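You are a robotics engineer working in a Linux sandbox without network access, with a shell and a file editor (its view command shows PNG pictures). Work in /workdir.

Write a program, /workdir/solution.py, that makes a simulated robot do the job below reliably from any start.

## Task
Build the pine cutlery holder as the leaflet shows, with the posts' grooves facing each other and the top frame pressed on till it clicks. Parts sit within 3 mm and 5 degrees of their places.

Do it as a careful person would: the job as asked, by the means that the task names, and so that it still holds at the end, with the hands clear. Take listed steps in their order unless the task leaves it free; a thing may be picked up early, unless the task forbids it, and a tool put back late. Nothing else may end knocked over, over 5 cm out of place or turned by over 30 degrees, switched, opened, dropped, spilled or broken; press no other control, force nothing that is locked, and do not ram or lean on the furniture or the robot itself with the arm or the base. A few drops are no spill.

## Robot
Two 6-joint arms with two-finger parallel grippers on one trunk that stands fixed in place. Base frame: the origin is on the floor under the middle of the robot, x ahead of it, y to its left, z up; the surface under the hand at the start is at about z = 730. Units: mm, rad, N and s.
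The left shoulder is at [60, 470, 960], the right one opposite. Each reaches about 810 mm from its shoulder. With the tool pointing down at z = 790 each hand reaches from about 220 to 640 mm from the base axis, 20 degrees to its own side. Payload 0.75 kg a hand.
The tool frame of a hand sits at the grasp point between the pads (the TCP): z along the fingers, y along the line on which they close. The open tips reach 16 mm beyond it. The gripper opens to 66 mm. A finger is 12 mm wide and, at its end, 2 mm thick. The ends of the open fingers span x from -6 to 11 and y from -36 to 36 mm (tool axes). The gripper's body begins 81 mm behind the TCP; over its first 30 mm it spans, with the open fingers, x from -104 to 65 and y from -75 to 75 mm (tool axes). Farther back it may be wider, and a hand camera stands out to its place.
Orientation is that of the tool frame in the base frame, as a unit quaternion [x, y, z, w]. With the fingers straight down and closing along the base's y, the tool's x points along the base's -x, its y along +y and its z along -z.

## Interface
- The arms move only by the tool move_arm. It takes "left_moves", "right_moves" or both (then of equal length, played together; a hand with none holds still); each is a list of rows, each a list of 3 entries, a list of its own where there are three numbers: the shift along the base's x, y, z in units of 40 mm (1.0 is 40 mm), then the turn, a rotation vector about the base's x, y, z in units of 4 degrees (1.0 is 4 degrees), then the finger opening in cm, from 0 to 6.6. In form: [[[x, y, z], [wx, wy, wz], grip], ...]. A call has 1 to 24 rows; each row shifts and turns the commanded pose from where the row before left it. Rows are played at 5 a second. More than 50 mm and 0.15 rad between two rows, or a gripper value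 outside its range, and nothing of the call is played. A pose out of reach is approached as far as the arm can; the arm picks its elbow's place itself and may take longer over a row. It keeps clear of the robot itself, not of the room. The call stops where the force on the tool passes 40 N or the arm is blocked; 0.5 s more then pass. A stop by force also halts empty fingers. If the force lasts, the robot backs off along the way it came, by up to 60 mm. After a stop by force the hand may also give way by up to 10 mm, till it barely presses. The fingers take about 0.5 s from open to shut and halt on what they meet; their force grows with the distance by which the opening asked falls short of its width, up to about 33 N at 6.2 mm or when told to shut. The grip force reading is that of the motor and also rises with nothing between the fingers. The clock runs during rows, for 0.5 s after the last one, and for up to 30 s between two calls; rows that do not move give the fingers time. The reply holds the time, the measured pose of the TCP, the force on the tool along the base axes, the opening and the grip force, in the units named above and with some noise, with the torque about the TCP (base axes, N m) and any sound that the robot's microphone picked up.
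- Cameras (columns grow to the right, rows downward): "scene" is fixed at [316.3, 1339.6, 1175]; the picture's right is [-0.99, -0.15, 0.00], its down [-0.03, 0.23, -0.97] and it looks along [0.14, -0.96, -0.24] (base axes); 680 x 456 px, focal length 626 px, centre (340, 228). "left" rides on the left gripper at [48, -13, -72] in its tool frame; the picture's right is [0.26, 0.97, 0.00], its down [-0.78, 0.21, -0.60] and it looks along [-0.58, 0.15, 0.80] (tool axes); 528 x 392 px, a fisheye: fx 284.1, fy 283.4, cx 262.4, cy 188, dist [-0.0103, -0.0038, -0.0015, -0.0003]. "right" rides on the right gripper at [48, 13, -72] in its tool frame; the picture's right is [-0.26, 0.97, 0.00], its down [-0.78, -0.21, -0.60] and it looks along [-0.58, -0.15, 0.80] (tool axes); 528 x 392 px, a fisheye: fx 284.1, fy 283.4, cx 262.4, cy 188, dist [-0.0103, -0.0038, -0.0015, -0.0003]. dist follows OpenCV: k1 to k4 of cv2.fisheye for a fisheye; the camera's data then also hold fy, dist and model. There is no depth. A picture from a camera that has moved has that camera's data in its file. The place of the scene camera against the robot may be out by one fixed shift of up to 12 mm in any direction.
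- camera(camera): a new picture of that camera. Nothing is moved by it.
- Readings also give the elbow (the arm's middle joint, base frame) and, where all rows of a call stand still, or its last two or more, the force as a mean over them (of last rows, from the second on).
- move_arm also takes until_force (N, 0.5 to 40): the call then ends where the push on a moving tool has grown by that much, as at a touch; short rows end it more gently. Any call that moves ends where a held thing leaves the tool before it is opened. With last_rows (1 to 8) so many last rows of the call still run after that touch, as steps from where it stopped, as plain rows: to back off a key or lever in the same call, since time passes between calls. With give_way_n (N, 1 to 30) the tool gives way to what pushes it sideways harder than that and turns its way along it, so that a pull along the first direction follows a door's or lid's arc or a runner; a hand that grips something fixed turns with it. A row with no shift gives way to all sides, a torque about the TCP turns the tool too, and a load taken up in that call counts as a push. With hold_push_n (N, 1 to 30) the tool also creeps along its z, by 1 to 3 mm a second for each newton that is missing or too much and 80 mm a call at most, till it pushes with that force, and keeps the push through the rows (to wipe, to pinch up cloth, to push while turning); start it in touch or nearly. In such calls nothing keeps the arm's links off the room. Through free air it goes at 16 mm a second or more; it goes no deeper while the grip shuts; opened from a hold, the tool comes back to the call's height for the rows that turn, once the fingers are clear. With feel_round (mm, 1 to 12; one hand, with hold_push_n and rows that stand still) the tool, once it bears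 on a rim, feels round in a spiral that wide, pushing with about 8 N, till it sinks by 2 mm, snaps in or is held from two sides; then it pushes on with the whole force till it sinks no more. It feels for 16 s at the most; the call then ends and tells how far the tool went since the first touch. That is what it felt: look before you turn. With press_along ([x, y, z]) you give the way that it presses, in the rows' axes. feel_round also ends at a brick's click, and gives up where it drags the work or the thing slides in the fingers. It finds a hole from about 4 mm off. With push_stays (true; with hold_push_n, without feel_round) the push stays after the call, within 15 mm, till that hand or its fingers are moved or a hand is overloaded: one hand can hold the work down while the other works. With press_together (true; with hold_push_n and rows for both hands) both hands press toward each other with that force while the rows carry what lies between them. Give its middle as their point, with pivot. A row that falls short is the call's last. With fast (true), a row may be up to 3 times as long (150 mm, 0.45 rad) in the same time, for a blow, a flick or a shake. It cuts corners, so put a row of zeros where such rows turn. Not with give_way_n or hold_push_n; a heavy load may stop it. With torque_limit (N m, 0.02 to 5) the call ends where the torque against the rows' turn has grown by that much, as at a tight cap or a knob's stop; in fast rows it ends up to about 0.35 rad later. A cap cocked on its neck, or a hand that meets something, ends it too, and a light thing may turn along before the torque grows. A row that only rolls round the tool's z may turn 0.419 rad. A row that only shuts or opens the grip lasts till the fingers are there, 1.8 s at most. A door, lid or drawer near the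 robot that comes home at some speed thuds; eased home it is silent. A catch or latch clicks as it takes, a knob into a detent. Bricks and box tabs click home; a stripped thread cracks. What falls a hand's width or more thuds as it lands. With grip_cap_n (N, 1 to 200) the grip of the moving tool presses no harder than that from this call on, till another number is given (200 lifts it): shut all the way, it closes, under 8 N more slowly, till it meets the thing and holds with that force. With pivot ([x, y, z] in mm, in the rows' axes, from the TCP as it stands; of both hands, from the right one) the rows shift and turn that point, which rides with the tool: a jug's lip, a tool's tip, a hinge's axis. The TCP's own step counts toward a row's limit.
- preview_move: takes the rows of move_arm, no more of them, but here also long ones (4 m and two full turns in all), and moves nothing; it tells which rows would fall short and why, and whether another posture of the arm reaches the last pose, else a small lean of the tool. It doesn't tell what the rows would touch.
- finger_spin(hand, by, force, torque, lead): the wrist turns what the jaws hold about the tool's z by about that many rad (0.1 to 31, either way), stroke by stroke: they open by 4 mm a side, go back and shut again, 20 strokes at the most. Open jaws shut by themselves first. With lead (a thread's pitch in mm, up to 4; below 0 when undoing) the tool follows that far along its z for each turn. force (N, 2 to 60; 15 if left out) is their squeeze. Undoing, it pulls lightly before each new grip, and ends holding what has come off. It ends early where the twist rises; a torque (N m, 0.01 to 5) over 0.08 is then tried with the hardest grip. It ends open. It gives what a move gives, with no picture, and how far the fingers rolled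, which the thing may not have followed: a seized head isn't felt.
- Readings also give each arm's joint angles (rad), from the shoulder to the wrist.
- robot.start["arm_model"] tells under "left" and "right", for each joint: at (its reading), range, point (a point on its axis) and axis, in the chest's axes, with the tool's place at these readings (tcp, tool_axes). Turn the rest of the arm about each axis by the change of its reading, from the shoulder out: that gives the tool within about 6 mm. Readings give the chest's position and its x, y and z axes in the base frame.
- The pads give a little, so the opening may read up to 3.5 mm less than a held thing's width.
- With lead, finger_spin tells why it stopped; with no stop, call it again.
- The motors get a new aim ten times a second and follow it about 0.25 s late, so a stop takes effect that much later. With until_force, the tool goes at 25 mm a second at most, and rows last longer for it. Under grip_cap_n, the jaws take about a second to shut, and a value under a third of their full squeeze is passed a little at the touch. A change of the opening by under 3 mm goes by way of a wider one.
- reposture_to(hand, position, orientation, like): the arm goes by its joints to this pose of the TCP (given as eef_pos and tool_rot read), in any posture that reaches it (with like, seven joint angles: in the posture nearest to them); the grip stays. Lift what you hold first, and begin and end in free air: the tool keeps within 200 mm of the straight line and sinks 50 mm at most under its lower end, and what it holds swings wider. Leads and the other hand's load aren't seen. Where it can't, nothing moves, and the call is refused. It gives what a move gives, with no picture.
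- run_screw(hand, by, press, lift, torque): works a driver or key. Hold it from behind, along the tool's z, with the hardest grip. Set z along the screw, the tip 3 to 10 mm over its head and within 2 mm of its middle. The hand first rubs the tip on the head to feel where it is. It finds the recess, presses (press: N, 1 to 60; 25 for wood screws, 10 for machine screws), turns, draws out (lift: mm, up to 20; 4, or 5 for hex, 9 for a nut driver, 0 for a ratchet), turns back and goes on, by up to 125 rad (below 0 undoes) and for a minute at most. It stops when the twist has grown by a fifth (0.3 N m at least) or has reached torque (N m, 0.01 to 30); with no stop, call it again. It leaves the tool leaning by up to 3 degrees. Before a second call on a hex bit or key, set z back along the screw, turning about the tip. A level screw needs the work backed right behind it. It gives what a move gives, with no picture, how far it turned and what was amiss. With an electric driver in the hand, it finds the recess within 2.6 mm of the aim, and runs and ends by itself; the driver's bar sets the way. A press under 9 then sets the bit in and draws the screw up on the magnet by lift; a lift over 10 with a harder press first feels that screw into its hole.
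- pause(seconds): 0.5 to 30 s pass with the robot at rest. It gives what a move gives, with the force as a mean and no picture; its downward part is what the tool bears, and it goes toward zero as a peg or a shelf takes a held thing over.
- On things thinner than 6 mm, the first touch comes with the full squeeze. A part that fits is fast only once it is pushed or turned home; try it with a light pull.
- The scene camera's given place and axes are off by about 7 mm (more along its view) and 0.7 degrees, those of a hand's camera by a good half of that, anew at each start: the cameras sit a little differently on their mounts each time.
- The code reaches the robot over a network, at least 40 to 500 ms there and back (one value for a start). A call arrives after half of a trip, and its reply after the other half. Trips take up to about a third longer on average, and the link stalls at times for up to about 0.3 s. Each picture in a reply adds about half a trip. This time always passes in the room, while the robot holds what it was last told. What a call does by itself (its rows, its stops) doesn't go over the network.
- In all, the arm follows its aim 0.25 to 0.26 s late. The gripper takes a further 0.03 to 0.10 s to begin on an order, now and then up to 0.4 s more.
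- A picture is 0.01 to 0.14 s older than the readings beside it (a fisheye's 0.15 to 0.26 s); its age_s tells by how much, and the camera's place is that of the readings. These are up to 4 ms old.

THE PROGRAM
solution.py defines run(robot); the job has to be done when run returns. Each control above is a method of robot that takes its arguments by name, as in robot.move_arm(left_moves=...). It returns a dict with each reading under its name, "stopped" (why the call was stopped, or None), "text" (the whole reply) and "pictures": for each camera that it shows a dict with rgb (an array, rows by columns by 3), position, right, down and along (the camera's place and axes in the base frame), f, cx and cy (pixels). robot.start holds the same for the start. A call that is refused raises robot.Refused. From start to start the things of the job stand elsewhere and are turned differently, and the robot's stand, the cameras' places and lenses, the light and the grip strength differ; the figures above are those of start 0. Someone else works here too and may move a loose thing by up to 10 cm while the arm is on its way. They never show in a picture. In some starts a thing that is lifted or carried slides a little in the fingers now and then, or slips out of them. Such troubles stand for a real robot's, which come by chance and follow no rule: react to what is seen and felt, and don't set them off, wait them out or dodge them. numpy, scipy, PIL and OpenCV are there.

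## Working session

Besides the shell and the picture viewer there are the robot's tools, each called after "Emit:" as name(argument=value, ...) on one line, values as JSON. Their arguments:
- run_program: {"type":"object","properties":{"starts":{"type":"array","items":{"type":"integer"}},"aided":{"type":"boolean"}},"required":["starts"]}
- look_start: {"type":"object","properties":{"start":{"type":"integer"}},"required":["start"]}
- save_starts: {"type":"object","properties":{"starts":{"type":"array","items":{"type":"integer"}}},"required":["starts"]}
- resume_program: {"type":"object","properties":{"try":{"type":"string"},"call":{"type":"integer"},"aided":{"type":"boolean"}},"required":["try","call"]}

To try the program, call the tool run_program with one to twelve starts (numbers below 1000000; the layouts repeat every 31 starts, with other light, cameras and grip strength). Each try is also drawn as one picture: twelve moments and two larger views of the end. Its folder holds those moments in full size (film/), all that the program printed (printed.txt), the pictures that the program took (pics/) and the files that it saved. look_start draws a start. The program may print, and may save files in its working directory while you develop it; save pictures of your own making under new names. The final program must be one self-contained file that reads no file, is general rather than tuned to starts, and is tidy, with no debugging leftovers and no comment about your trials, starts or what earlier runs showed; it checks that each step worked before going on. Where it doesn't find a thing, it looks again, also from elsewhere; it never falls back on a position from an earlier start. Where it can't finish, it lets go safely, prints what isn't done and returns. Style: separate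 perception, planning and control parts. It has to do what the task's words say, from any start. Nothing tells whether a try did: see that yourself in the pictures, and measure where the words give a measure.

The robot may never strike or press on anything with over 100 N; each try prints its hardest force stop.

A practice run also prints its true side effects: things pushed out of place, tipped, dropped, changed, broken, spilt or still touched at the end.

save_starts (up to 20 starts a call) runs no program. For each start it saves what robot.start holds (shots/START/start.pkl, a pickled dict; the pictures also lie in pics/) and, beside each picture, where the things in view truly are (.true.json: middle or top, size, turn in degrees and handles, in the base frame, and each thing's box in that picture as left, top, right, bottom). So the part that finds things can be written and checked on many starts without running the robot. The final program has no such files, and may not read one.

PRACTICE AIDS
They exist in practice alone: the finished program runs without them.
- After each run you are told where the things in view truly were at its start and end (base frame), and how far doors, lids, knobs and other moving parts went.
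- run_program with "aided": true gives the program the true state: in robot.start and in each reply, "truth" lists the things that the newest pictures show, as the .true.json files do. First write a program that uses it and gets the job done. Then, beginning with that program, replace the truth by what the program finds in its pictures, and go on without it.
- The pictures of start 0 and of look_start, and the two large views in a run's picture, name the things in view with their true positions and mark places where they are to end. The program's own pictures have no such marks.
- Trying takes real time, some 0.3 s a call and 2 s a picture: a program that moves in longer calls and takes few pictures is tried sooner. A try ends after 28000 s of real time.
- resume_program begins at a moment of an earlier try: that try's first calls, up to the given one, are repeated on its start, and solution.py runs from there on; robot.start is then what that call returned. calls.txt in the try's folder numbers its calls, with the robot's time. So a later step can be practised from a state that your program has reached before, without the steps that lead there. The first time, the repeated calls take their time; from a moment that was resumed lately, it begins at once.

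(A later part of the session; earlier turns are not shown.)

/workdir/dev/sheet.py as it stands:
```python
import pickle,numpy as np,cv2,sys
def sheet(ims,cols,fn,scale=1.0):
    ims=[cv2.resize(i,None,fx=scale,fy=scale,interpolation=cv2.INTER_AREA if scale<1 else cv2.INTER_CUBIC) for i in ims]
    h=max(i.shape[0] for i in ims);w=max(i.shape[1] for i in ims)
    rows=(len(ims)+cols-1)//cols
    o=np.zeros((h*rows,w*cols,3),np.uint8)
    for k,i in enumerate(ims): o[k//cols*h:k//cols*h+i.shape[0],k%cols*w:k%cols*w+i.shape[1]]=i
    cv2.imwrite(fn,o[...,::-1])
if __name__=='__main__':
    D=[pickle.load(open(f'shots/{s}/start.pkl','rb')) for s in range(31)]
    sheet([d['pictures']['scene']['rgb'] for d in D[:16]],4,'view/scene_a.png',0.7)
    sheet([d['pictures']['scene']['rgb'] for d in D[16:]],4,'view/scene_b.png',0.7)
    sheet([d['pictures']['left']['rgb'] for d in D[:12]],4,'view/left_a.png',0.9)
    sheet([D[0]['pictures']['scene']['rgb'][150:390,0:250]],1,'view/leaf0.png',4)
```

Emit:
run_program(starts=[0], aided=true)

```text
start 0: the program ran to its end; ended at 44 s after 37 calls; force stops 0; side effects: none; picture: runs/004_start0/film.png
truly, at the start (base frame, mm): pine base middle [480.0, 100.0, 740.0], turned 98.0 degrees; corner post middle [395.0, 462.0, 793.0], turned 0.0 degrees; corner post middle [394.0, 396.0, 793.0], turned -90.0 degrees; corner post middle [394.0, 330.0, 793.0], turned 180.0 degrees; corner post middle [393.0, 264.0, 793.0], turned 0.0 degrees; wide panel middle [477.0, 362.0, 782.0], turned 90.0 degrees; wide panel middle [562.0, 361.0, 782.0], turned 90.0 degrees; narrow panel middle [370.0, -128.0, 782.0], turned -86.0 degrees; narrow panel middle [455.0, -122.0, 782.0], turned -86.0 degrees; narrow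 panel middle [539.0, -117.0, 782.0], turned -86.0 degrees; top frame middle [369.0, -272.0, 752.0], turned -107.0 degrees; post board middle [479.0, 362.0, 743.0], turned -90.0 degrees; panel board middle [459.0, -197.0, 743.0], turned -86.0 degrees
truly, at the end (base frame, mm): pine base middle [480.0, 100.0, 740.0], turned 98.0 degrees; corner post middle [395.0, 462.0, 793.0], turned 0.0 degrees; corner post middle [394.0, 396.0, 793.0], turned -90.0 degrees; corner post middle [394.0, 330.0, 793.0], turned 180.0 degrees; corner post middle [393.0, 264.0, 793.0], turned 0.0 degrees; wide panel middle [477.0, 362.0, 782.0], turned 90.0 degrees; wide panel middle [562.0, 361.0, 782.0], turned 90.0 degrees; narrow panel middle [370.0, -128.0, 782.0], turned -86.0 degrees; narrow panel middle [455.0, -122.0, 782.0], turned -86.0 degrees; narrow panel middle [539.0, -117.0, 782.0], turned -86.0 degrees; top frame middle [369.0, -272.0, 752.0], turned -107.0 degrees; panel board middle [459.0, -197.0, 743.0], turned -86.0 degrees; post board middle [479.0, 362.0, 743.0], turned -90.0 degrees; cup middle [714.0, -67.0, 767.0], turned -86.0 degrees; saucer middle [713.0, -50.0, 741.0], turned -90.0 degrees; silver sachet middle [687.0, 98.0, 733.0]
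 0, 'foot_top_z': [730.0, 756.0]}, {'name': 'panel board', 'centre': [459.0, -197.0, 743.0], 'size': [290.0, 270.0, 26.0], 'yaw': -86.0, 'tilt': 0, 'foot_top_z': [730.0, 756.0]}, {'name': 'blue cup', 'centre': [565.0, 335.0, 574.0], 'size': [110.0, 80.0, 72.0], 'yaw': 90.0, 'tilt': 0, 'foot_top_z': [538.0, 610.0]}, {'name': 'silver sachet', 'centre': [687.0, 98.0, 733.0], 'corners': [[745.0, 57.0, 731.0], [746.0, 137.0, 731.0], [629.0, 139.0, 733.0], [628.0, 59.0, 733.0]], 'top_z': 737.0}, {'name': 'crockery board', 'centre': [525.0, 290.0, 548.0], 'size': [240.0, 190.0, 36.0], 'yaw': -90.0, 'tilt': 0, 'foot_top_z': [530.0, 566.0]}]
taken
dict_keys(['stopped', 'text', 'taken', 'truth', 'pictures'])
go [394. 330. 900.] err [-0.6 -0.3 -2.4] [ 0.11  0.23 -0.11] F [7.5, -2.1, -1.4] None [] 3.0
go [394. 330. 875.] err [-0.5 -0.6  4.9] [-0.34 -0.69  0.  ] F [0.6, 0.8, 1.9] None [] 4.2
go [394. 396. 875.] err [-1.9 -1.9 -2. ] [-0.11  0.23  0.11] F [6.1, -1.6, -2.2] None [] 5.8
go [394. 264. 875.] err [-4.7  2.8 -1.3] [ 0.   -0.11 -0.11] F [-5.3, 4.7, 0.3] None [] 7.8
go [394. 264. 875.] err [-3.5  1.3 -0.7] [-0.49  1.46  0.32] F [-2.7, 2.0, 1.0] None [] 11.2
go [394. 330. 875.] err [-1.4 -1.3 -4.1] [-0.49  1.94  0.32] F [5.1, -2.8, -1.8] None [] 12.7
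go [477. 362. 875.] err [-5.9  0.6 -1.4] [-0.89  1.54  0.32] F [-6.1, 1.5, -0.9] None [] 14.3
go [477. 362. 875.] err [-0.3  1.  -1.9] [-0.34  0.23 -0.23] F [1.5, 0.1, -0.2] None [] 17.8
go [480. 100. 900.] err [-2.3  2.7 -3.4] [ 0.23  0.23 -0.34] F [-8.7, 8.1, -0.6] None [] 20.6
go [480. 100. 820.] err [-0.2  0.7  1.3] [-0.34 -0.34 -0.23] F [1.7, -1.6, 2.8] None [] 22.1
go [480. 100. 790.] err [-0.8  1.3  0.9] [-0.34 -0.34 -0.23] F [1.5, -1.2, 2.3] None [] 23.3
go [480. 100. 920.] err [ -2.8   3.2 -20.6] [ 1.26  1.26 -0.23] F [0.6, -0.5, -3.8] None [] 25.3
go [ 400.  330. 1000.] err [ 0.6 -0.2 -0.6] [-0.11  0.23  0.11] F [6.5, -2.6, 0.7] None [] 27.9
go [ 369. -272.  900.] err [-0.5 -0.5  1.7] [0.   0.57 0.  ] F [6.2, 4.0, -0.4] None [] 30.6
go [ 369. -272.  810.] err [-0.3 -0.2  9.7] [ 0.92 -0.46  0.  ] F [0.6, 0.9, 3.0] None [] 32.2
go [ 369. -272.  810.] err [-5.7 -1.6  5.1] [ 0.31  1.76 -0.36] F [-6.3, -3.2, 1.5] None [] 35.0
go [ 369. -272.  900.] err [-5.2 -4.3 -4.1] [-0.11  1.26  0.46] F [-0.4, -0.4, -4.5] None [] 37.8
go [ 455. -122.  880.] err [-3.2 -5.   1.4] [0.34 0.57 0.23] F [-8.9, -7.4, -0.7] None [] 39.8
go [ 455. -122.  880.] err [-4.6 -3.   0.3] [-0.41  2.51 -0.16] F [-7.4, -7.0, -0.3] None [] 43.4
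```

```bash
cd /workdir; ls -R runs/004_start0 | head -100; cut -c1-700 runs/004_start0/printed.txt | head -40; cat runs/004_start0/calls.txt | cut -c1-250 | head
```

```text
runs/004_start0:
calls.txt
film
film.png
log.pkl
pics
printed.txt
solution.py

runs/004_start0/film:
00_0s.png
01_6s.png
02_6s.png
03_11s.png
04_18s.png
05_23s.png
06_23s.png
07_31s.png
08_38s.png
09_43s.png
10_43s.png
11_44s.png

runs/004_start0/pics:
000_left.json
000_left.png
000_right.json
000_right.png
000_scene.json
000_scene.png
002_left.json
002_left.png
004_left.json
004_left.png
006_left.json
006_left.png
009_left.json
009_left.png
011_left.json
011_left.png
014_left.json
014_left.png
016_left.json
016_left.png
018_left.json
018_left.png
021_left.json
021_left.png
023_left.json
023_left.png
025_left.json
025_left.png
028_left.json
028_left.png
033_right.json
033_right.png
035_right.json
035_right.png
037_right.json
037_right.png
041_right.json
041_right.png
044_right.json
044_right.png
/workdir/runs/004_start0 ['.link', 'solution.py', 'printed.txt', 'pics'] True
['Refused', 'start']
dict_keys(['stopped', 'text', 'time', 'left_eef_pos', 'left_tool_rot', 'left_contact_force', 'left_torque', 'left_grip_width', 'left_grasp_force', 'left_joint angles', 'left_elbow', 'right_eef_pos', 'right_tool_rot', 'right_contact_force', 'right_torque', 'right_grip_width', 'right_grasp_force', 'right_joint angles', 'right_elbow', 'chest position', 'chest axes', 'truth', 'pictures', 'arm_model'])
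[{'name': 'pine base', 'centre': [480.0, 100.0, 740.0], 'size': [160.0, 110.0, 20.0], 'yaw': 98.0, 'tilt': 0, 'foot_top_z': [730.0, 750.0]}, {'name': 'corner post', 'centre': [395.0, 462.0, 793.0], 'size': [18.0, 18.0, 109.0], 'yaw': 0.0, 'tilt': 0, 'foot_top_z': [738.0, 847.0]}, {'name': 'corner post', 'centre': [394.0, 396.0, 793.0], 'size': [18.0, 18.0, 109.0], 'yaw': -90.0, 'tilt': 0, 'foot_top_z': [738.0, 847.0]}, {'name': 'corner post', 'centre': [394.0, 330.0, 793.0], 'size': [18.0, 18.0, 109.0], 'yaw': 180.0, 'tilt': 0, 'foot_top_z': [738.0, 847.0]}, {'name': 'corner post', 'centre': [393.0, 264.0, 793.0], 'size': [18.0, 18.0, 109.0], 'yaw': 0.0, 'tilt': 0, 'foot_top_z': [738.0, 847.
go [420. 330. 930.] err [ 0.  -2.6  4.4] [-0.23 -0.8  -0.11] F [0.1, -0.5, 2.1] None [] 1.5
time: 1.5
left_eef_pos: [420.0, 327.4, 934.4]
left_tool_rot: [0.001, 1.0, -0.002, 0.007]
left_contact_force: [0.1, -0.5, 2.1]
left_torque: [0.08, 0.08, 0.07]
left_grip_width: 66.0
left_grasp_force: 0.0
left_joint angles: [0.379, 0.161, 0.0, 1.796, -0.002, 1.173, 0.377]
left_elbow: [159.2, 431.0, 1247.0]
right_eef_pos: [283.6, -50.1, 1039.3]
right_tool_rot: [-0.003, 1.0, -0.011, -0.005]
right_contact_force: [-0.9, -0.2, -0.7]
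right_torque: [0.1, 0.02, -0.01]
right_grip_width: 65.8
right_grasp_force: 0.1
right_joint angles: [1.082, 0.445, 0.0, 1.012, -0.002, 1.709, 1.075]
right_elbow: [146.2, -309.2, 1204.3]
left joints allow a turn about the tool's z of: [3.316, -2.618]
chest position: [-0.0, -0.1, 959.9]
chest axes: [[1.0, 0.0, 0.0], [0.0, 1.0, 0.0], [0.0, 0.0, 1.0]]
dict_keys(['stopped', 'text', 'time', 'left_eef_pos', 'left_tool_rot', 'left_contact_force', 'left_torque', 'left_grip_width', 'left_grasp_force', 'left_joint angles', 'left_elbow', 'right_eef_pos', 'right_tool_rot', 'right_contact_force', 'right_torque', 'right_grip_width', 'right_grasp_force', 'right_joint angles', 'right_elbow', "left joints allow a turn about the tool's z of", 'chest position', 'chest axes', 'truth', 'pictures'])
[{'name': 'pine base', 'centre': [480.0, 100.0, 740.0], 'size': [160.0, 110.0, 20.0], 'yaw': 98.0, 'tilt': 0, 'foot_top_z': [730.0, 750.0]}, {'name': 'corner post', 'centre': [395.0, 462.0, 793.0], 'size': [18.0, 18.0, 109.0], 'yaw': 0.0, 'tilt': 0, 'foot_top_z': [738.0, 847.0]}, {'name': 'corner post', 'centre': [394.0, 396.0, 793.0], 'size': [18.0, 18.0, 109.0], 'yaw': -90.0, 'tilt': 0, 'foot_top_z': [738.0, 847.0]}, {'name': 'corner post', 'centre': [394.0, 330.0, 793.0], 'size': [18.0, 18.0, 109.0], 'yaw': 180.0, 'tilt': 0, 'foot_top_z': [738.0, 847.0]}, {'name': 'corner post', 'centre': [393.0, 264.0, 793.0], 'size': [18.0, 18.0, 109.0], 'yaw': 0.0, 'tilt': 0, 'foot_top_z': [738.0, 847.
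taken
dict_keys(['stopped', 'text', 'taken', 'truth', 'pictures'])
go [394. 330. 900.] err [-0.6 -0.3 -2.4] [ 0.11  0.23 -0.11] F [7.5, -2.1, -1.4] None [] 3.0
go [394. 330. 875.] err [-0.5 -0.6  4.9] [-0.34 -0.69  0.  ] F [0.6, 0.8, 1.9] None [] 4.2
go [394. 396. 875.] err [-1.9 -1.9 -2. ] [-0.11  0.23  0.11] F [6.1, -1.6, -2.2] None [] 5.8
go [394. 264. 875.] err [-4.7  2.8 -1.3] [ 0.   -0.11 -0.11] F [-5.3, 4.7, 0.3] None [] 7.8
go [394. 264. 875.] err [-3.5  1.3 -0.7] [-0.49  1.46  0.32] F [-2.7, 2.0, 1.0] None [] 11.2
go [394. 330. 875.] err [-1.4 -1.3 -4.1] [-0.49  1.94  0.32] F [5.1, -2.8, -1.8] None [] 12.7
go [477. 362. 875.] err [-5.9  0.6 -1.4] [-0.89  1.54  0.32] F [-6.1, 1.5, -0.9] None [] 14.3
go [477. 362. 875.] err [-0.3  1.  -1.9] [-0.34  0.23 -0.23] F [1.5, 0.1, -0.2] None [] 17.8
go [480. 100. 900.] err [-2.3  2.7 -3.4] [ 0.23  0.23 -0.34] F [-8.7, 8.1, -0.6] None [] 20.6
go [480. 100. 820.] err [-0.2  0.7  1.3] [-0.34 -0.34 -0.23] F [1.7, -1.6, 2.8] None [] 22.1
go [480. 100. 790.] err [-0.8  1.3  0.9] [-0.34 -0.34 -0.23] F [1.5, -1.2, 2.3] None [] 23.3
1 1.5 s move_arm
2 1.7 s camera
3 3.0 s move_arm
4 3.2 s camera
5 4.2 s move_arm
6 4.4 s camera
7 5.8 s move_arm
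8 6.0 s camera
9 7.8 s move_arm
10 8.0 s camera
```

View /workdir/runs/004_start0/film.png

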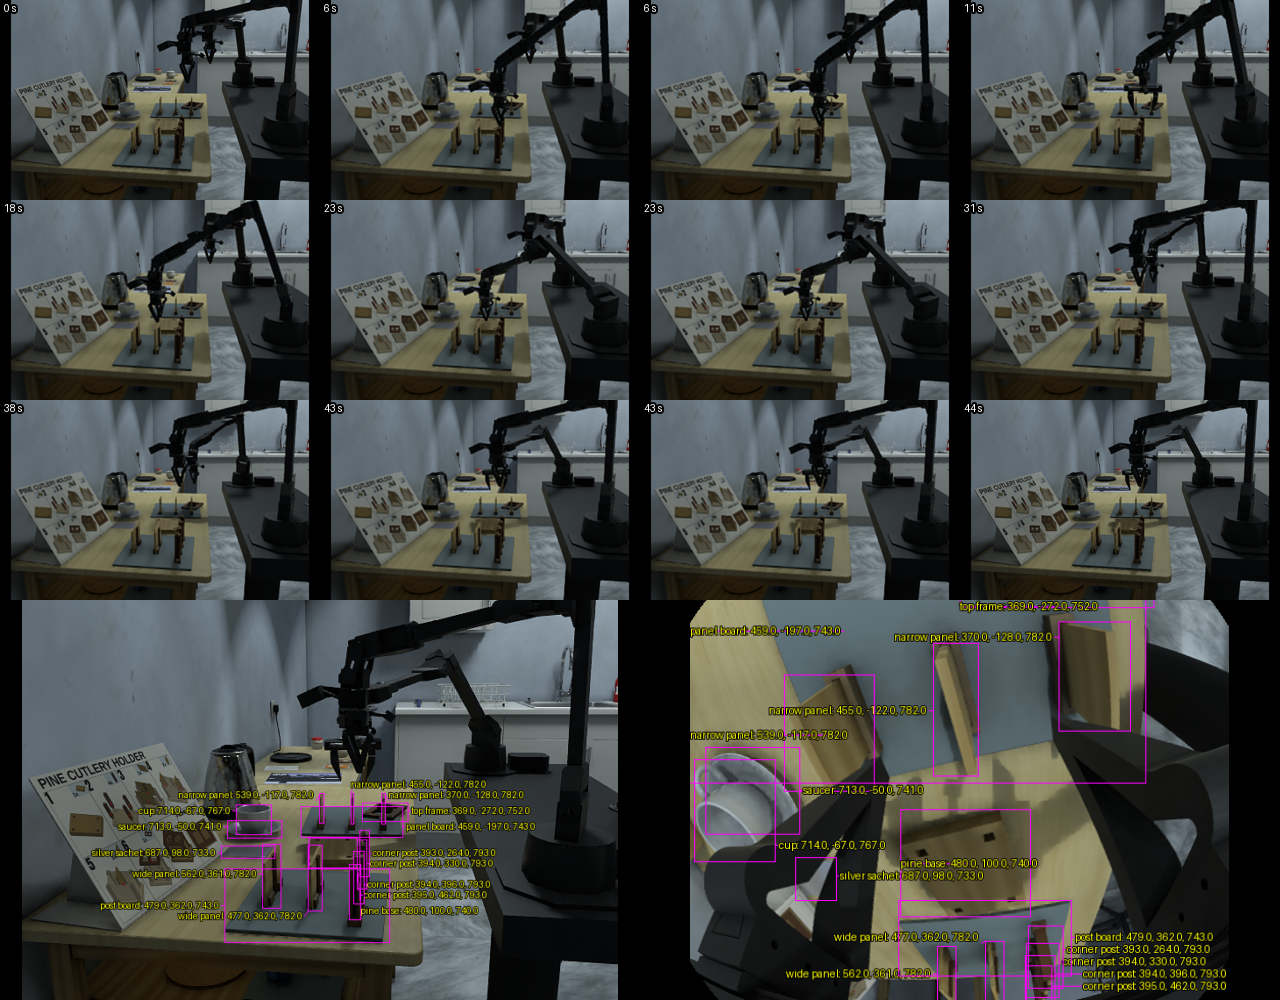

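```bash
cd /workdir; cat > dev/show.py <<'E'
import sys,cv2,glob,numpy as np
sys.path.insert(0,'dev')
from sheet import sheet
# usage: show.py out cols scale files...
fs=sys.argv[4:]
ims=[]
for f in fs:
    i=cv2.imread(f)[...,::-1].copy()
    cv2.putText(i,f.split('/')[-1][:-4],(5,15),0,0.5,(255,255,0),1)
    ims.append(i)
sheet(ims,int(sys.argv[2]),'view/'+sys.argv[1]+'.png',float(sys.argv[3]))
E
P=runs/004_start0/pics; python3 dev/show.py a 2 1.8 $P/004_left.png $P/006_left.png $P/009_left.png $P/011_left.png;  python3 dev/show.py b 2 1.8 $P/014_left.png $P/016_left.png $P/018_left.png $P/021_left.png; python3 dev/show.py c 2 1.8 $P/025_left.png $P/028_left.png $P/035_right.png $P/037_right.png
```

```text
(no output)
```

View /workdir/view/a.png

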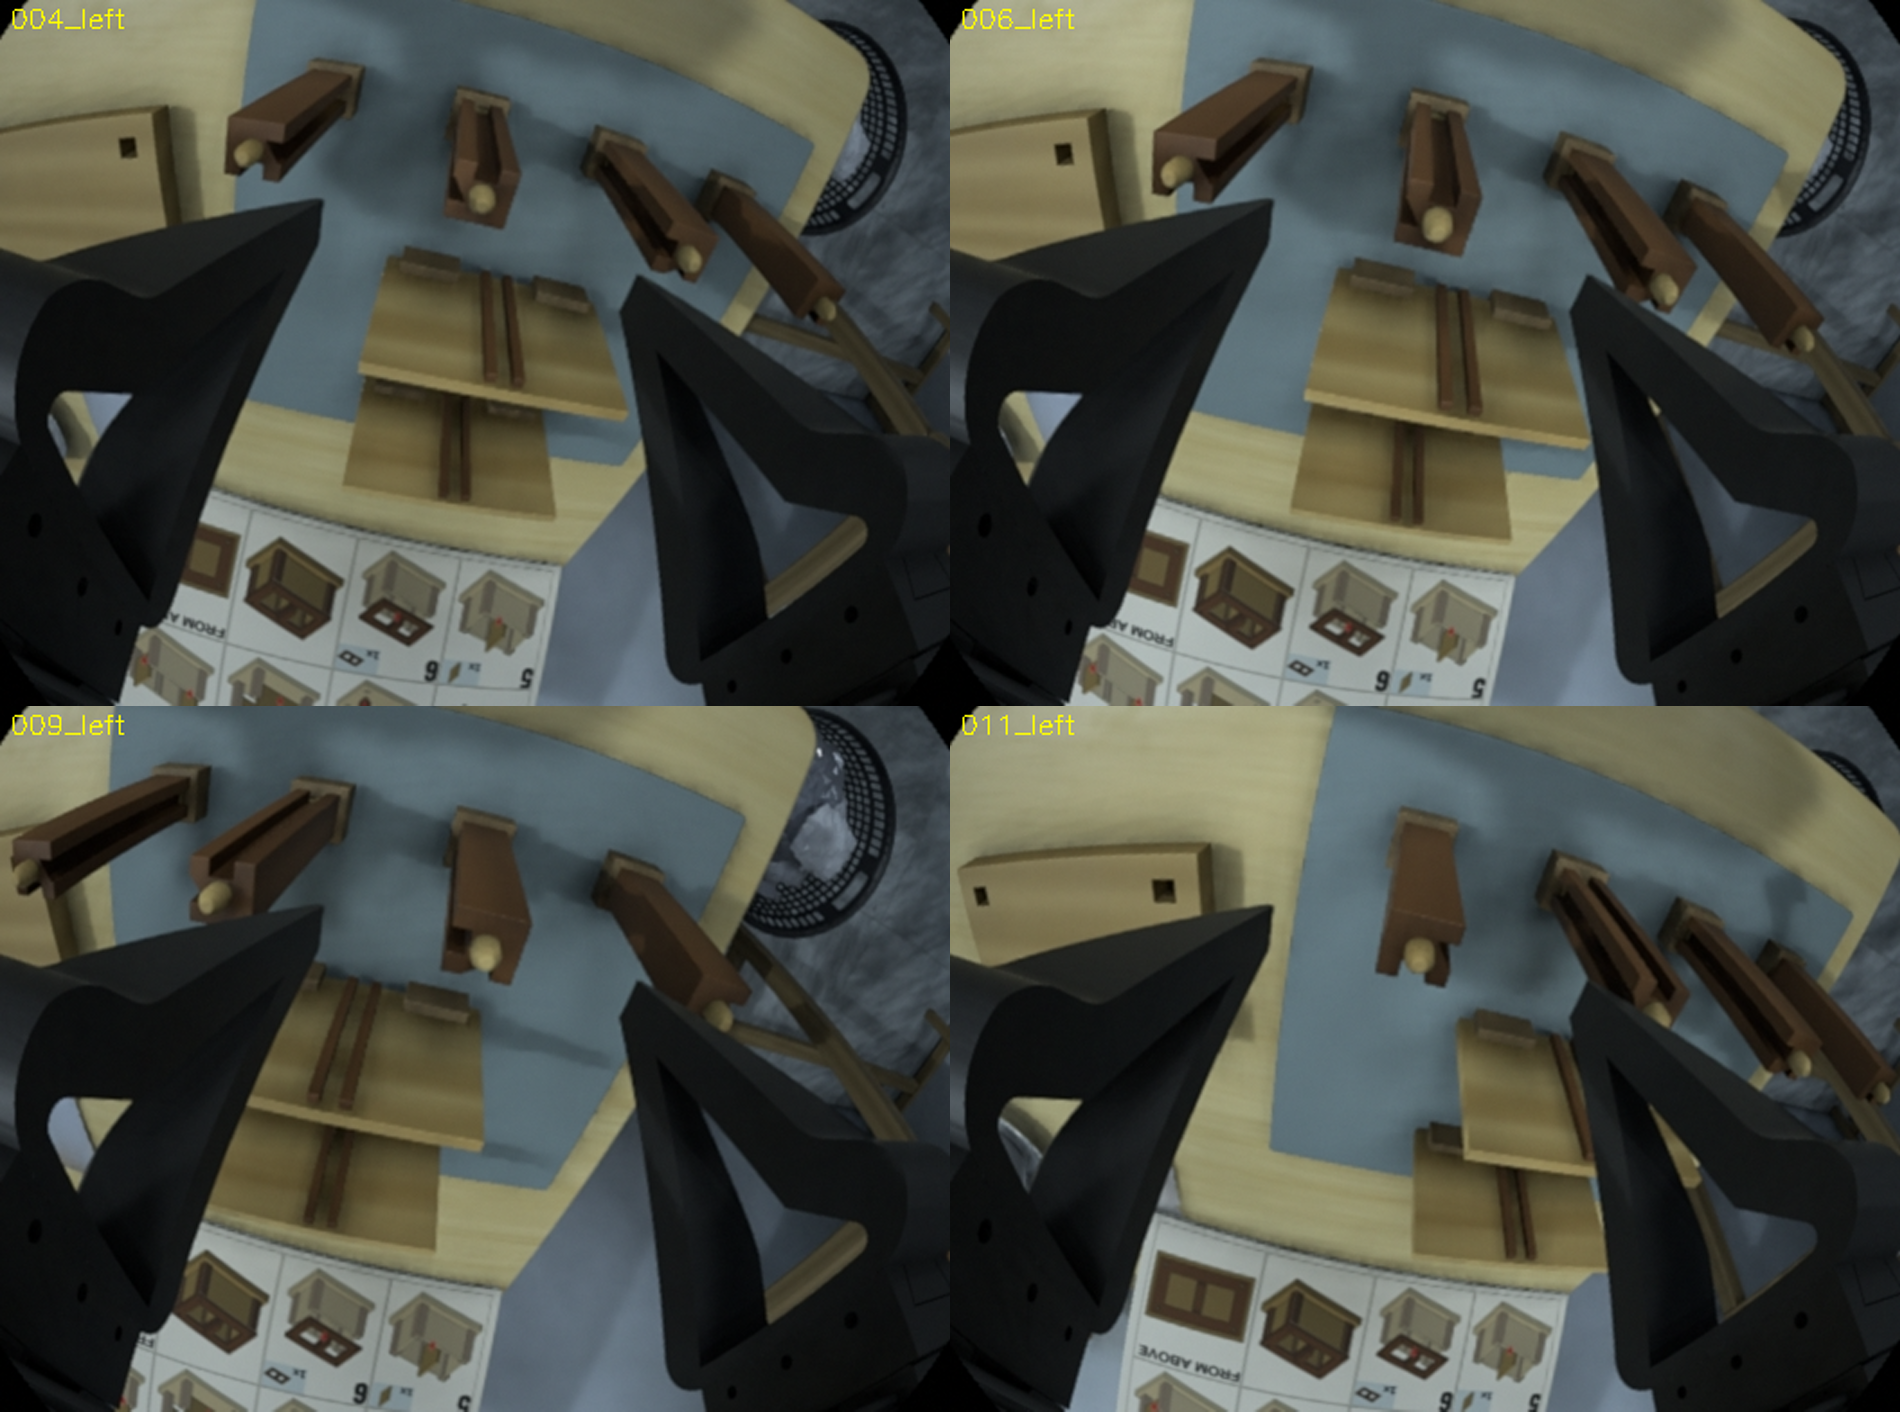

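View /workdir/view/b.png

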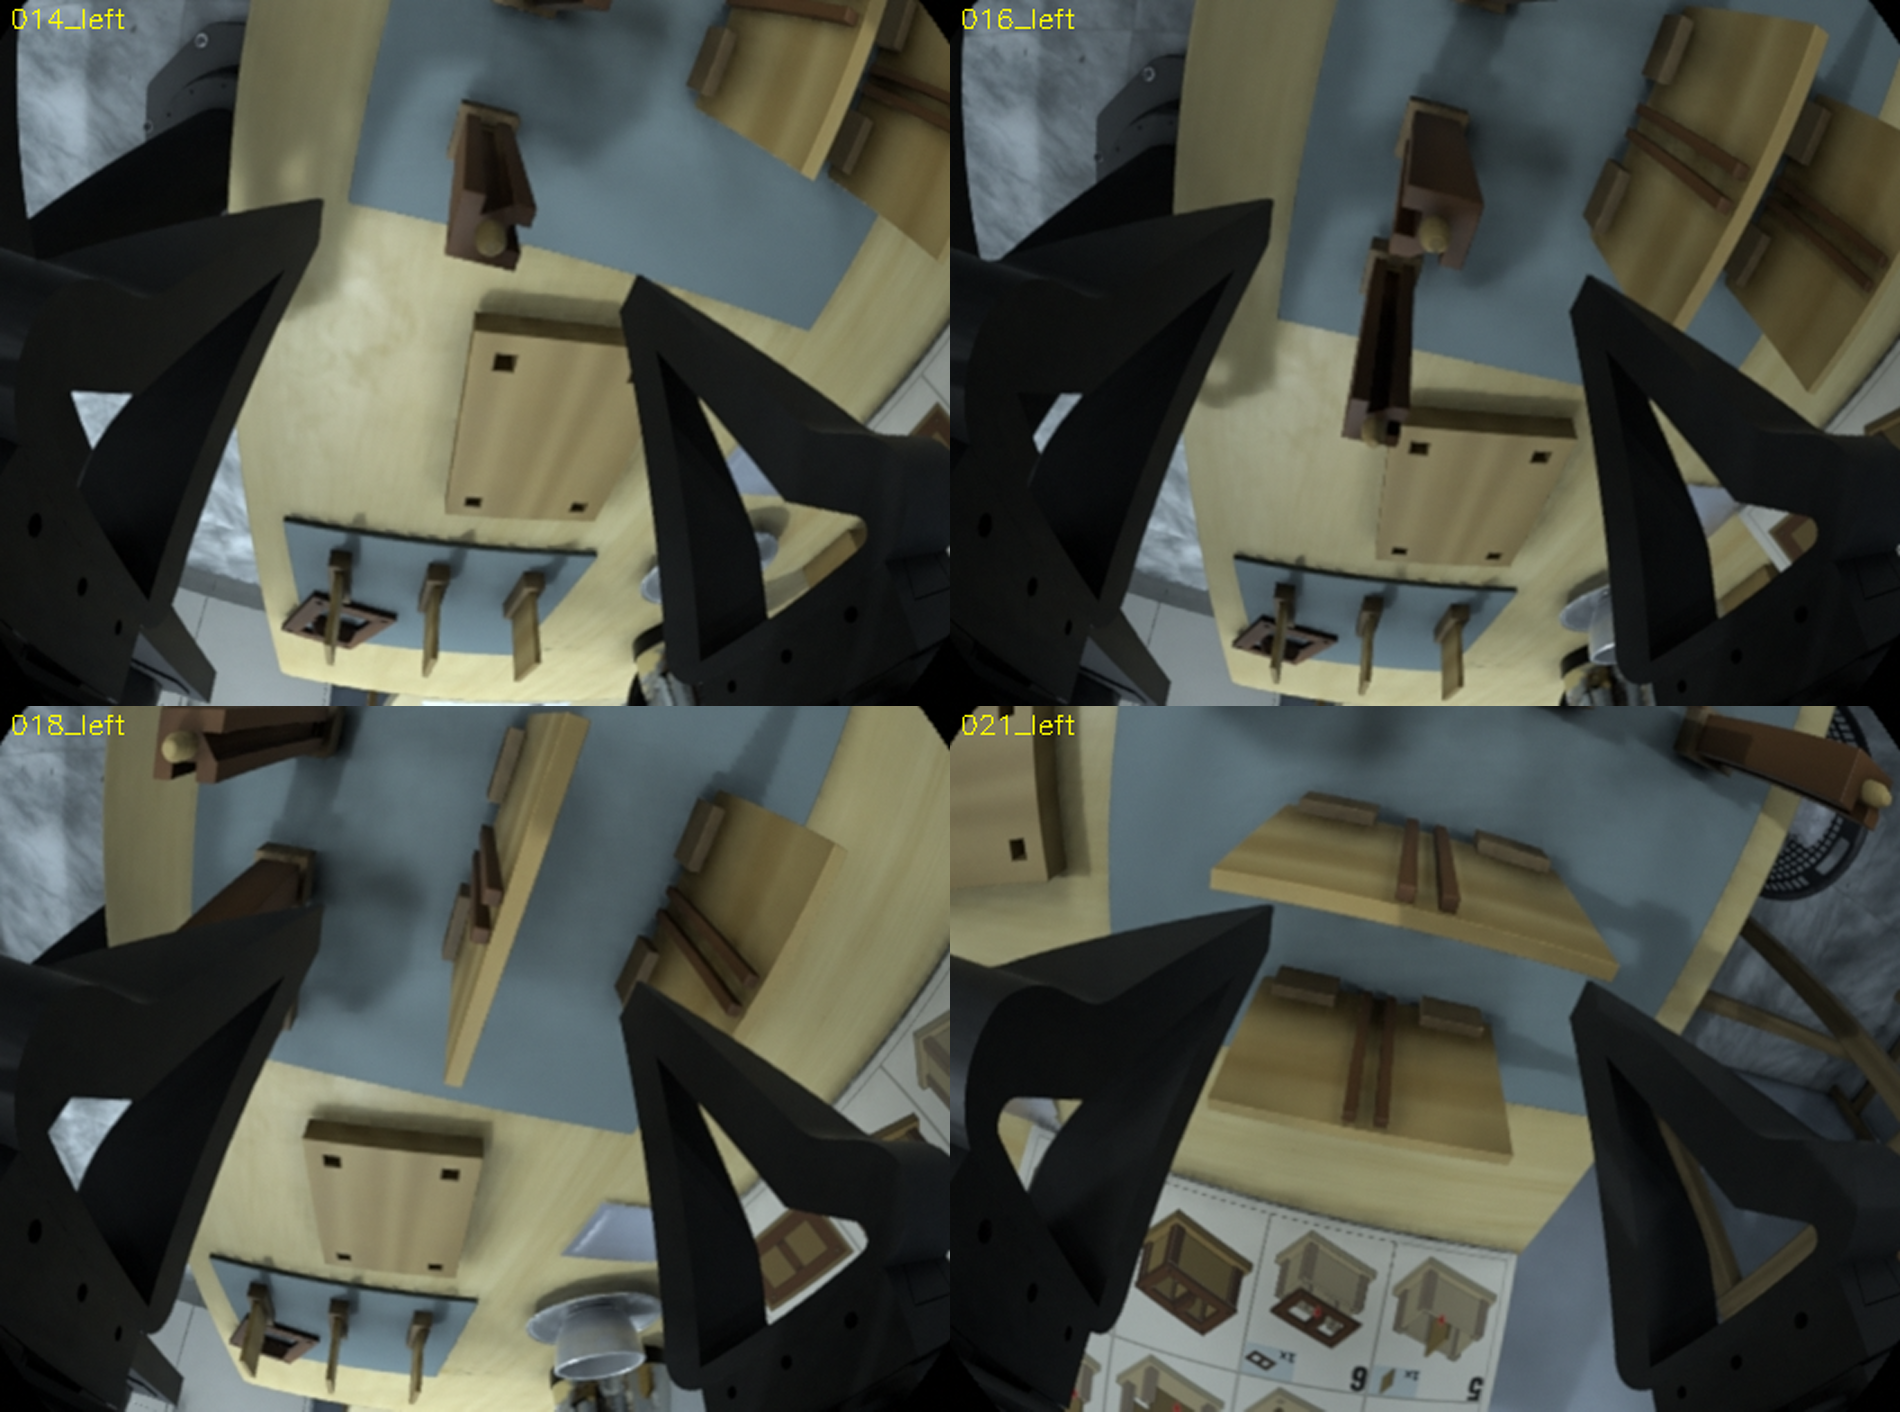

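View /workdir/view/c.png

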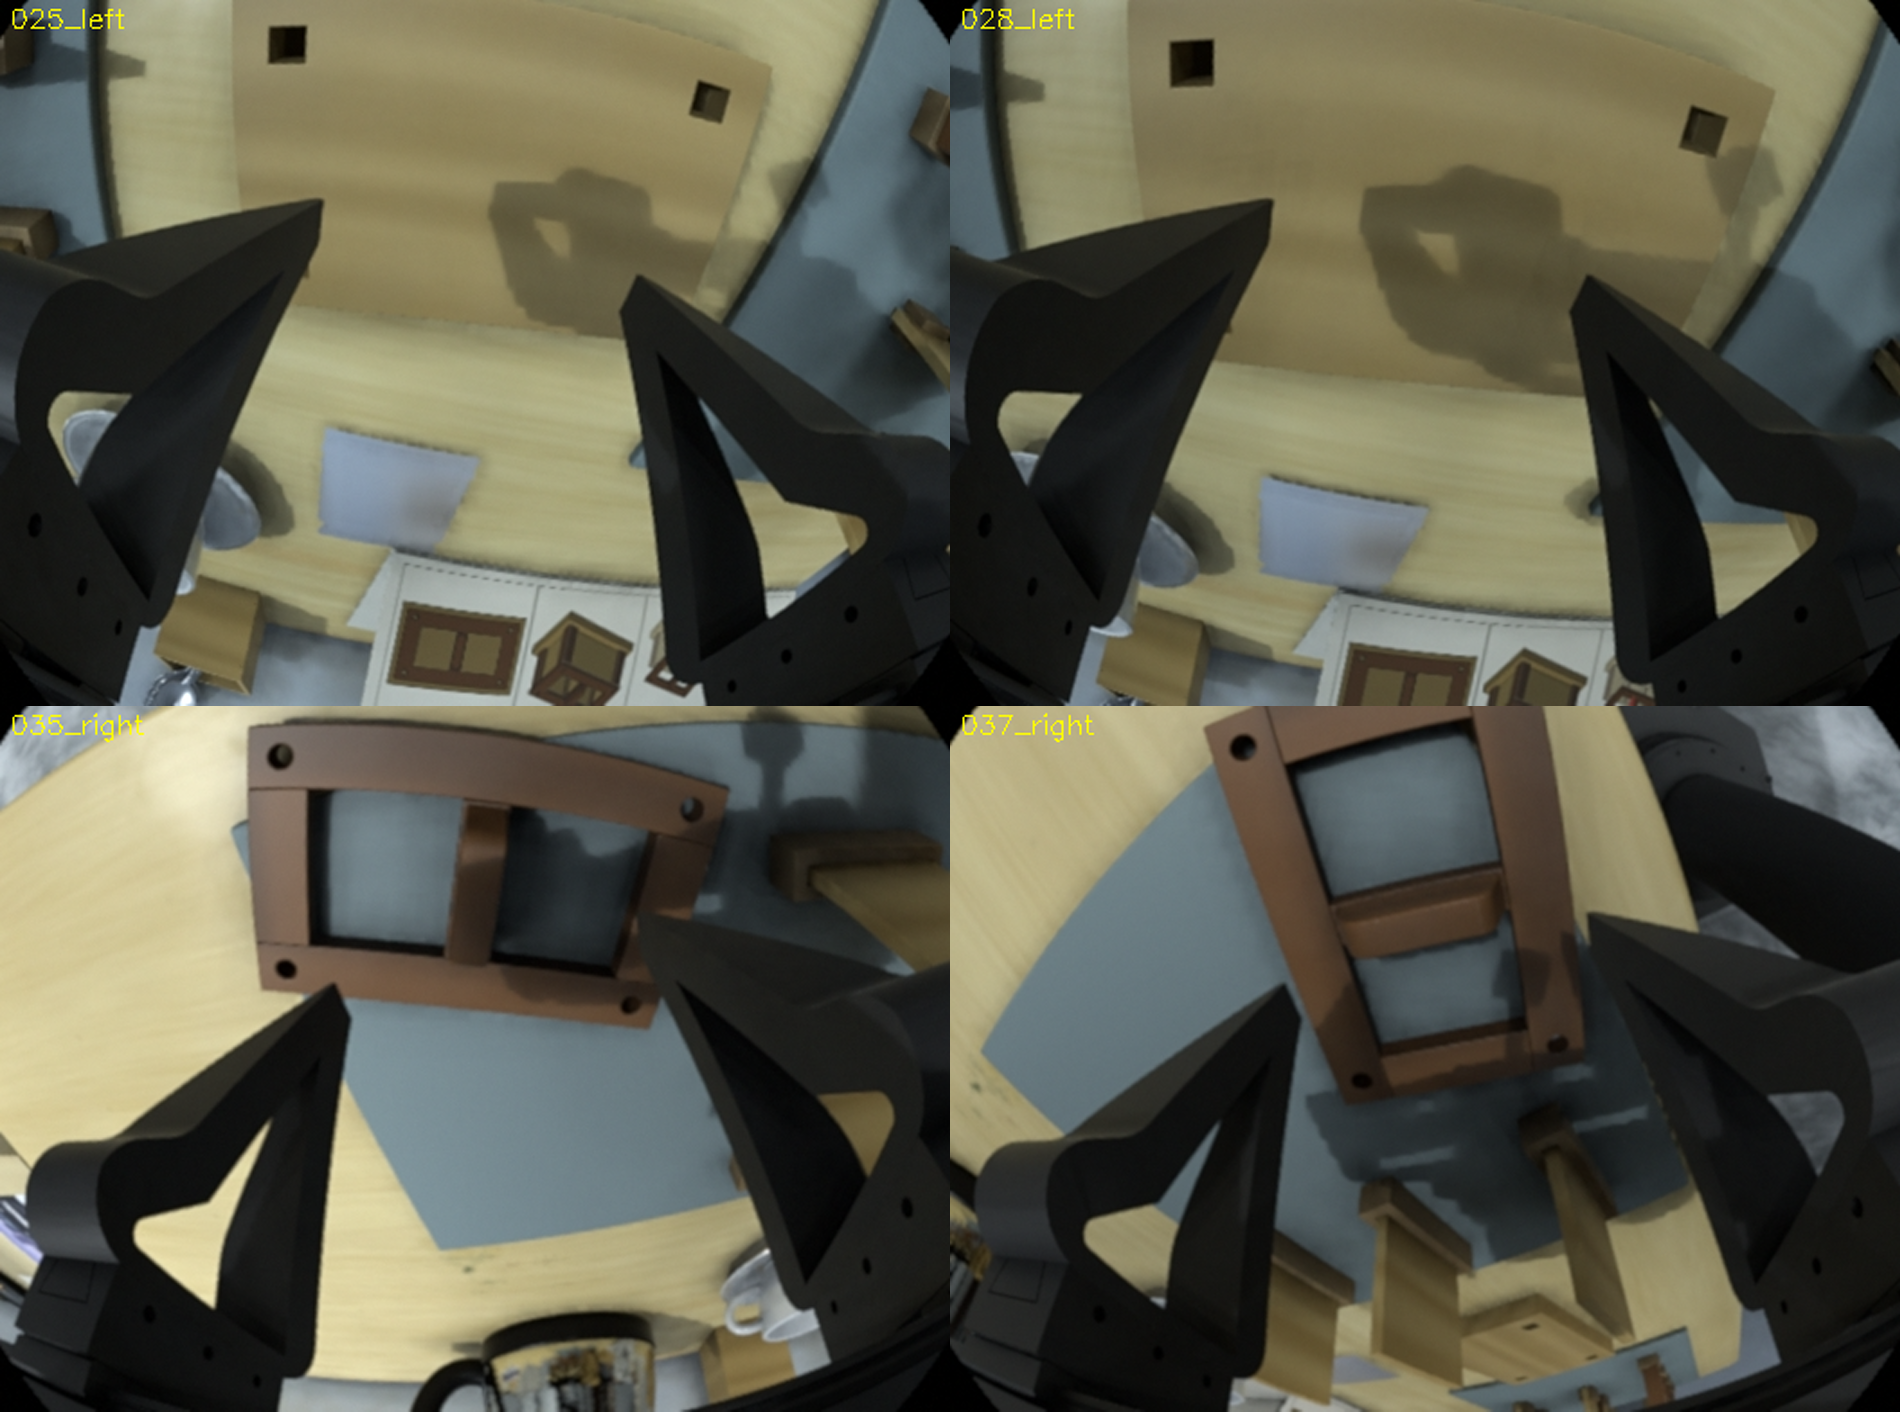

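```bash
cd /workdir; cat > dev/kin.py <<'E'
import numpy as np
from scipy.spatial.transform import Rotation as Rot
def rot(v): return Rot.from_rotvec(v).as_matrix()
def rx(a):
    c,s=np.cos(a),np.sin(a); return np.array([[1,0,0],[0,c,-s],[0,s,c]])
def ry(a):
    c,s=np.cos(a),np.sin(a); return np.array([[c,0,s],[0,1,0],[-s,0,c]])
def rz(a):
    c,s=np.cos(a),np.sin(a); return np.array([[c,-s,0],[s,c,0],[0,0,1]])
def logr(R): return Rot.from_matrix(R).as_rotvec()
def T_(R=None,p=(0,0,0)):
    T=np.eye(4); T[:3,3]=p
    if R is not None: T[:3,:3]=R
    return T
def inv(T): return T_(T[:3,:3].T,-T[:3,:3].T@T[:3,3])
UP=np.array([60.,0,300]); FORE=300.; TOOL=200.
def fk(side,q):
    s=-1 if side=='left' else 1
    R=rz(s*q[0])@ry(q[1]); p=np.array([60,-s*470,960.])+R@UP
    R=R@ry(q[2]); p=p+R[:,2]*FORE
    R=R@rz(s*q[3])@ry(q[4])@rz(s*q[5])
    return T_(R,p+R[:,2]*TOOL)
def ik(side,T):
    s=-1 if side=='left' else 1
    w=T[:3,3]-T[:3,2]*TOOL-np.array([60,-s*470,960.])
    a=np.arctan2(w[1],w[0]); r=np.hypot(w[0],w[1]); d=np.hypot(r,w[2]); L=np.linalg.norm(UP); o=np.arctan2(60,300)
    c=(d*d-L*L-FORE**2)/(2*L*FORE)
    if abs(c)>1: return None
    b=np.arccos(c)
    q2=np.arctan2(r,w[2])-np.arctan2(FORE*np.sin(b),L+FORE*np.cos(b))-o; q3=b+o
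    M=(rz(a)@ry(q2+q3)).T@T[:3,:3]
    q5=np.arccos(np.clip(M[2,2],-1,1)); q4=np.arctan2(M[1,2],M[0,2]); q6=np.arctan2(M[2,1],-M[2,0])
    return np.array([s*a,q2,q3,s*q4,q5,s*q6])
def tool(p,yaw=0,lean=0):
    return T_(rz(np.radians(yaw))@ry(np.pi-np.radians(lean)),p)
def read_T(o,side): return T_(Rot.from_quat(o[side+'_tool_rot']).as_matrix(),o[side+'_eef_pos'])
def read_q(o,side): return np.array(o[side+'_joint angles'])[[0,1,3,4,5,6]]
if __name__=='__main__':
    import pickle
    for s in range(0,31,5):
        d=pickle.load(open(f'shots/{s}/start.pkl','rb'))
        for side in('left','right'):
            m=d['arm_model'][side]; q=np.array(m['at'])[[0,1,3,4,5,6]]
            T=fk(side,q); print(s,side,(T[:3,3]-m['tcp']-[0,0,960]).round(2),np.abs(T[:3,:3]-np.array(m['tool_axes']).T).max().round(4),(ik(side,T)-q).round(6).max(), (T[:3,3]-d[side+'_eef_pos']).round(1))
            c=d['pictures'][side]; C=inv(T)@T_(np.array([c['right'],c['down'],c['along']]).T,c['position']); print('   ',C[:3,3].round(2),C[:3,:3].T.round(4).ravel(),c['f'],c['fy'],c['cx'],c['cy'],c['dist'])
E
python3 dev/kin.py
cat > solution.py <<'E'
import sys; sys.path.insert(0,'/workdir/dev')
from kin import *
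import pickle
class Arm:
    def __init__(s, robot, side, log):
        s.r=robot; s.side=side; s.T=read_T(robot.start,side); s.g=6.6; s.log=log
    def go(s,T,g=None,step=30,hold=0,tag='',**kw):
        if g is not None: s.g=g
        d=T[:3,3]-s.T[:3,3]; w=logr(T[:3,:3]@s.T[:3,:3].T)
        n=int(max(1,np.ceil(np.linalg.norm(d)/step),np.ceil(np.linalg.norm(w)/0.14)))
        rows=[[list(d/n/40),list(np.degrees(w)/n/4),s.g]]*n+[[[0,0,0],[0,0,0],s.g]]*hold
        while rows:
            o=s.r.move_arm(**{s.side+'_moves':rows[:24]},**kw); rows=rows[24:]
        s.T=T.copy(); s.log.append((tag,s.side,T.copy(),o))
        return o
def run(robot):
    log=[]
    L=Arm(robot,'left',log); R=Arm(robot,'right',log)
    R.go(tool([300,-400,1000]),hold=3)
    T0=tool([450,100,900],-45,25)
    L.go(T0,tag='a')
    for i in range(6): L.go(T0,tag='wait')
    q0=ik('left',T0)
    for j in range(6):
        for k in list(range(1,9))+list(range(7,-9,-1))+list(range(-7,1)):
            q=q0.copy(); q[j]+=k*(0.004 if j<3 else 0.008)
            L.go(fk('left',q),tag=f'j{j}')
    for z in (900,950):
      for r in (600,640,660,680,700):
        T=tool([60+r*.7071,470-r*.7071,z],-45,25)
        o=L.go(T,hold=5,tag='reach'); print(r,z,ik('left',T),o['left_joint angles'],np.array(o['left_eef_pos'])-T[:3,3],o['stopped'],o['text'].split('chest axes')[1][50:])
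    L.go(T0)
    o=robot.preview_move(left_moves=[[[3,-3,0],[0,0,0],6.6]]); print(o)
    pickle.dump(log,open('log.pkl','wb'))
E
```

```text
0 left [ 0.37 -0.2  -0.25] 0.0007 0.0 [ 0.4 -0.1 -0.3]
    [ 48.21 -13.26 -72.96] [ 2.570e-01  9.664e-01  3.000e-04 -7.749e-01  2.062e-01 -5.975e-01
 -5.775e-01  1.533e-01  8.018e-01] 284.1 283.4 262.4 188.0 [-0.0103 -0.0038 -0.0015 -0.0003]
0 right [ 0.19  0.35 -0.43] 0.0007 0.0 [ 0.3  0.5 -0.3]
    [ 49.26  12.14 -73.52] [-2.565e-01  9.665e-01 -1.000e-04 -7.750e-01 -2.057e-01 -5.975e-01
 -5.775e-01 -1.533e-01  8.018e-01] 284.1 283.4 262.4 188.0 [-0.0103 -0.0038 -0.0015 -0.0003]
5 left [ 0.12 -0.3  -0.43] 0.0008 -0.0 [ 0.3 -0.1 -0.3]
    [ 48.57 -11.95 -73.02] [ 2.577e-01  9.662e-01  2.000e-04 -7.749e-01  2.067e-01 -5.974e-01
 -5.773e-01  1.537e-01  8.019e-01] 284.1 283.4 262.4 188.0 [-0.0103 -0.0038 -0.0015 -0.0003]
5 right [ 0.27  0.3  -0.25] 0.0009 -0.0 [ 0.4  0.5 -0.3]
    [ 47.92  12.19 -73.04] [-2.559e-01  9.668e-01 -1.000e-04 -7.749e-01 -2.053e-01 -5.978e-01
 -5.779e-01 -1.529e-01  8.016e-01] 284.1 283.4 262.4 188.0 [-0.0103 -0.0038 -0.0015 -0.0003]
10 left [ 0.08 -0.31 -0.47] 0.0009 0.0 [ 0.2 -0.3 -0.3]
    [ 48.04 -13.03 -73.3 ] [ 2.558e-01  9.667e-01 -3.000e-04 -7.760e-01  2.051e-01 -5.965e-01
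 -5.766e-01  1.528e-01  8.026e-01] 284.1 283.4 262.4 188.0 [-0.0103 -0.0038 -0.0015 -0.0003]
10 right [ 0.37  0.18 -0.4 ] 0.0009 0.0 [ 0.4  0.3 -0.4]
    [ 49.29  12.27 -73.  ] [-2.582e-01  9.660e-01 -3.000e-04 -7.753e-01 -2.072e-01 -5.966e-01
 -5.764e-01 -1.538e-01  8.026e-01] 284.1 283.4 262.4 188.0 [-0.0103 -0.0038 -0.0015 -0.0003]
15 left [ 0.16 -0.34 -0.42] 0.0009 0.0 [ 0.1 -0.2 -0.5]
    [ 49.16 -12.46 -72.93] [ 2.562e-01  9.666e-01  3.000e-04 -7.755e-01  2.059e-01 -5.968e-01
 -5.770e-01  1.527e-01  8.024e-01] 284.1 283.4 262.4 188.0 [-0.0103 -0.0038 -0.0015 -0.0003]
15 right [ 0.21  0.38 -0.33] 0.0008 0.0 [ 0.2  0.4 -0.4]
    [ 48.24  13.19 -72.99] [-2.570e-01  9.664e-01  4.000e-04 -7.754e-01 -2.059e-01 -5.969e-01
 -5.768e-01 -1.537e-01  8.022e-01] 284.1 283.4 262.4 188.0 [-0.0103 -0.0038 -0.0015 -0.0003]
20 left [ 0.25 -0.25 -0.38] 0.0008 0.0 [ 0.3 -0.2 -0.4]
    [ 48.31 -12.15 -73.08] [ 2.564e-01  9.665e-01  5.000e-04 -7.756e-01  2.060e-01 -5.965e-01
 -5.767e-01  1.525e-01  8.026e-01] 284.1 283.4 262.4 188.0 [-0.0103 -0.0038 -0.0015 -0.0003]
20 right [ 0.11  0.35 -0.5 ] 0.0008 0.0 [ 0.1  0.6 -0.7]
    [ 48.1   12.01 -73.17] [-2.572e-01  9.664e-01  6.000e-04 -7.757e-01 -2.061e-01 -5.965e-01
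 -5.763e-01 -1.539e-01  8.026e-01] 284.1 283.4 262.4 188.0 [-0.0103 -0.0038 -0.0015 -0.0003]
25 left [ 0.31 -0.21 -0.38] 0.0009 -0.0 [ 0.3 -0.1 -0.4]
    [ 48.83 -13.31 -73.17] [ 2.565e-01  9.665e-01 -5.000e-04 -7.750e-01  2.053e-01 -5.976e-01
 -5.776e-01  1.538e-01  8.016e-01] 284.1 283.4 262.4 188.0 [-0.0103 -0.0038 -0.0015 -0.0003]
25 right [ 0.13  0.33 -0.29] 0.0008 0.0 [ 0.2  0.2 -0.3]
    [ 49.51  12.9  -73.09] [-0.2568  0.9665 -0.0013 -0.7747 -0.2067 -0.5976 -0.5778 -0.1525  0.8018] 284.1 283.4 262.4 188.0 [-0.0103 -0.0038 -0.0015 -0.0003]
30 left [ 0.26 -0.29 -0.43] 0.0008 0.0 [ 0.2 -0.3 -0.5]
    [ 47.68 -12.91 -73.2 ] [ 2.565e-01  9.665e-01  4.000e-04 -7.750e-01  2.059e-01 -5.975e-01
 -5.776e-01  1.530e-01  8.019e-01] 284.1 283.4 262.4 188.0 [-0.0103 -0.0038 -0.0015 -0.0003]
30 right [ 0.22  0.36 -0.31] 0.0008 0.0 [ 0.2  0.3 -0.1]
    [ 49.29  11.58 -73.06] [-2.567e-01  9.665e-01 -2.000e-04 -7.749e-01 -2.059e-01 -5.976e-01
 -5.776e-01 -1.533e-01  8.018e-01] 284.1 283.4 262.4 188.0 [-0.0103 -0.0038 -0.0015 -0.0003]
```

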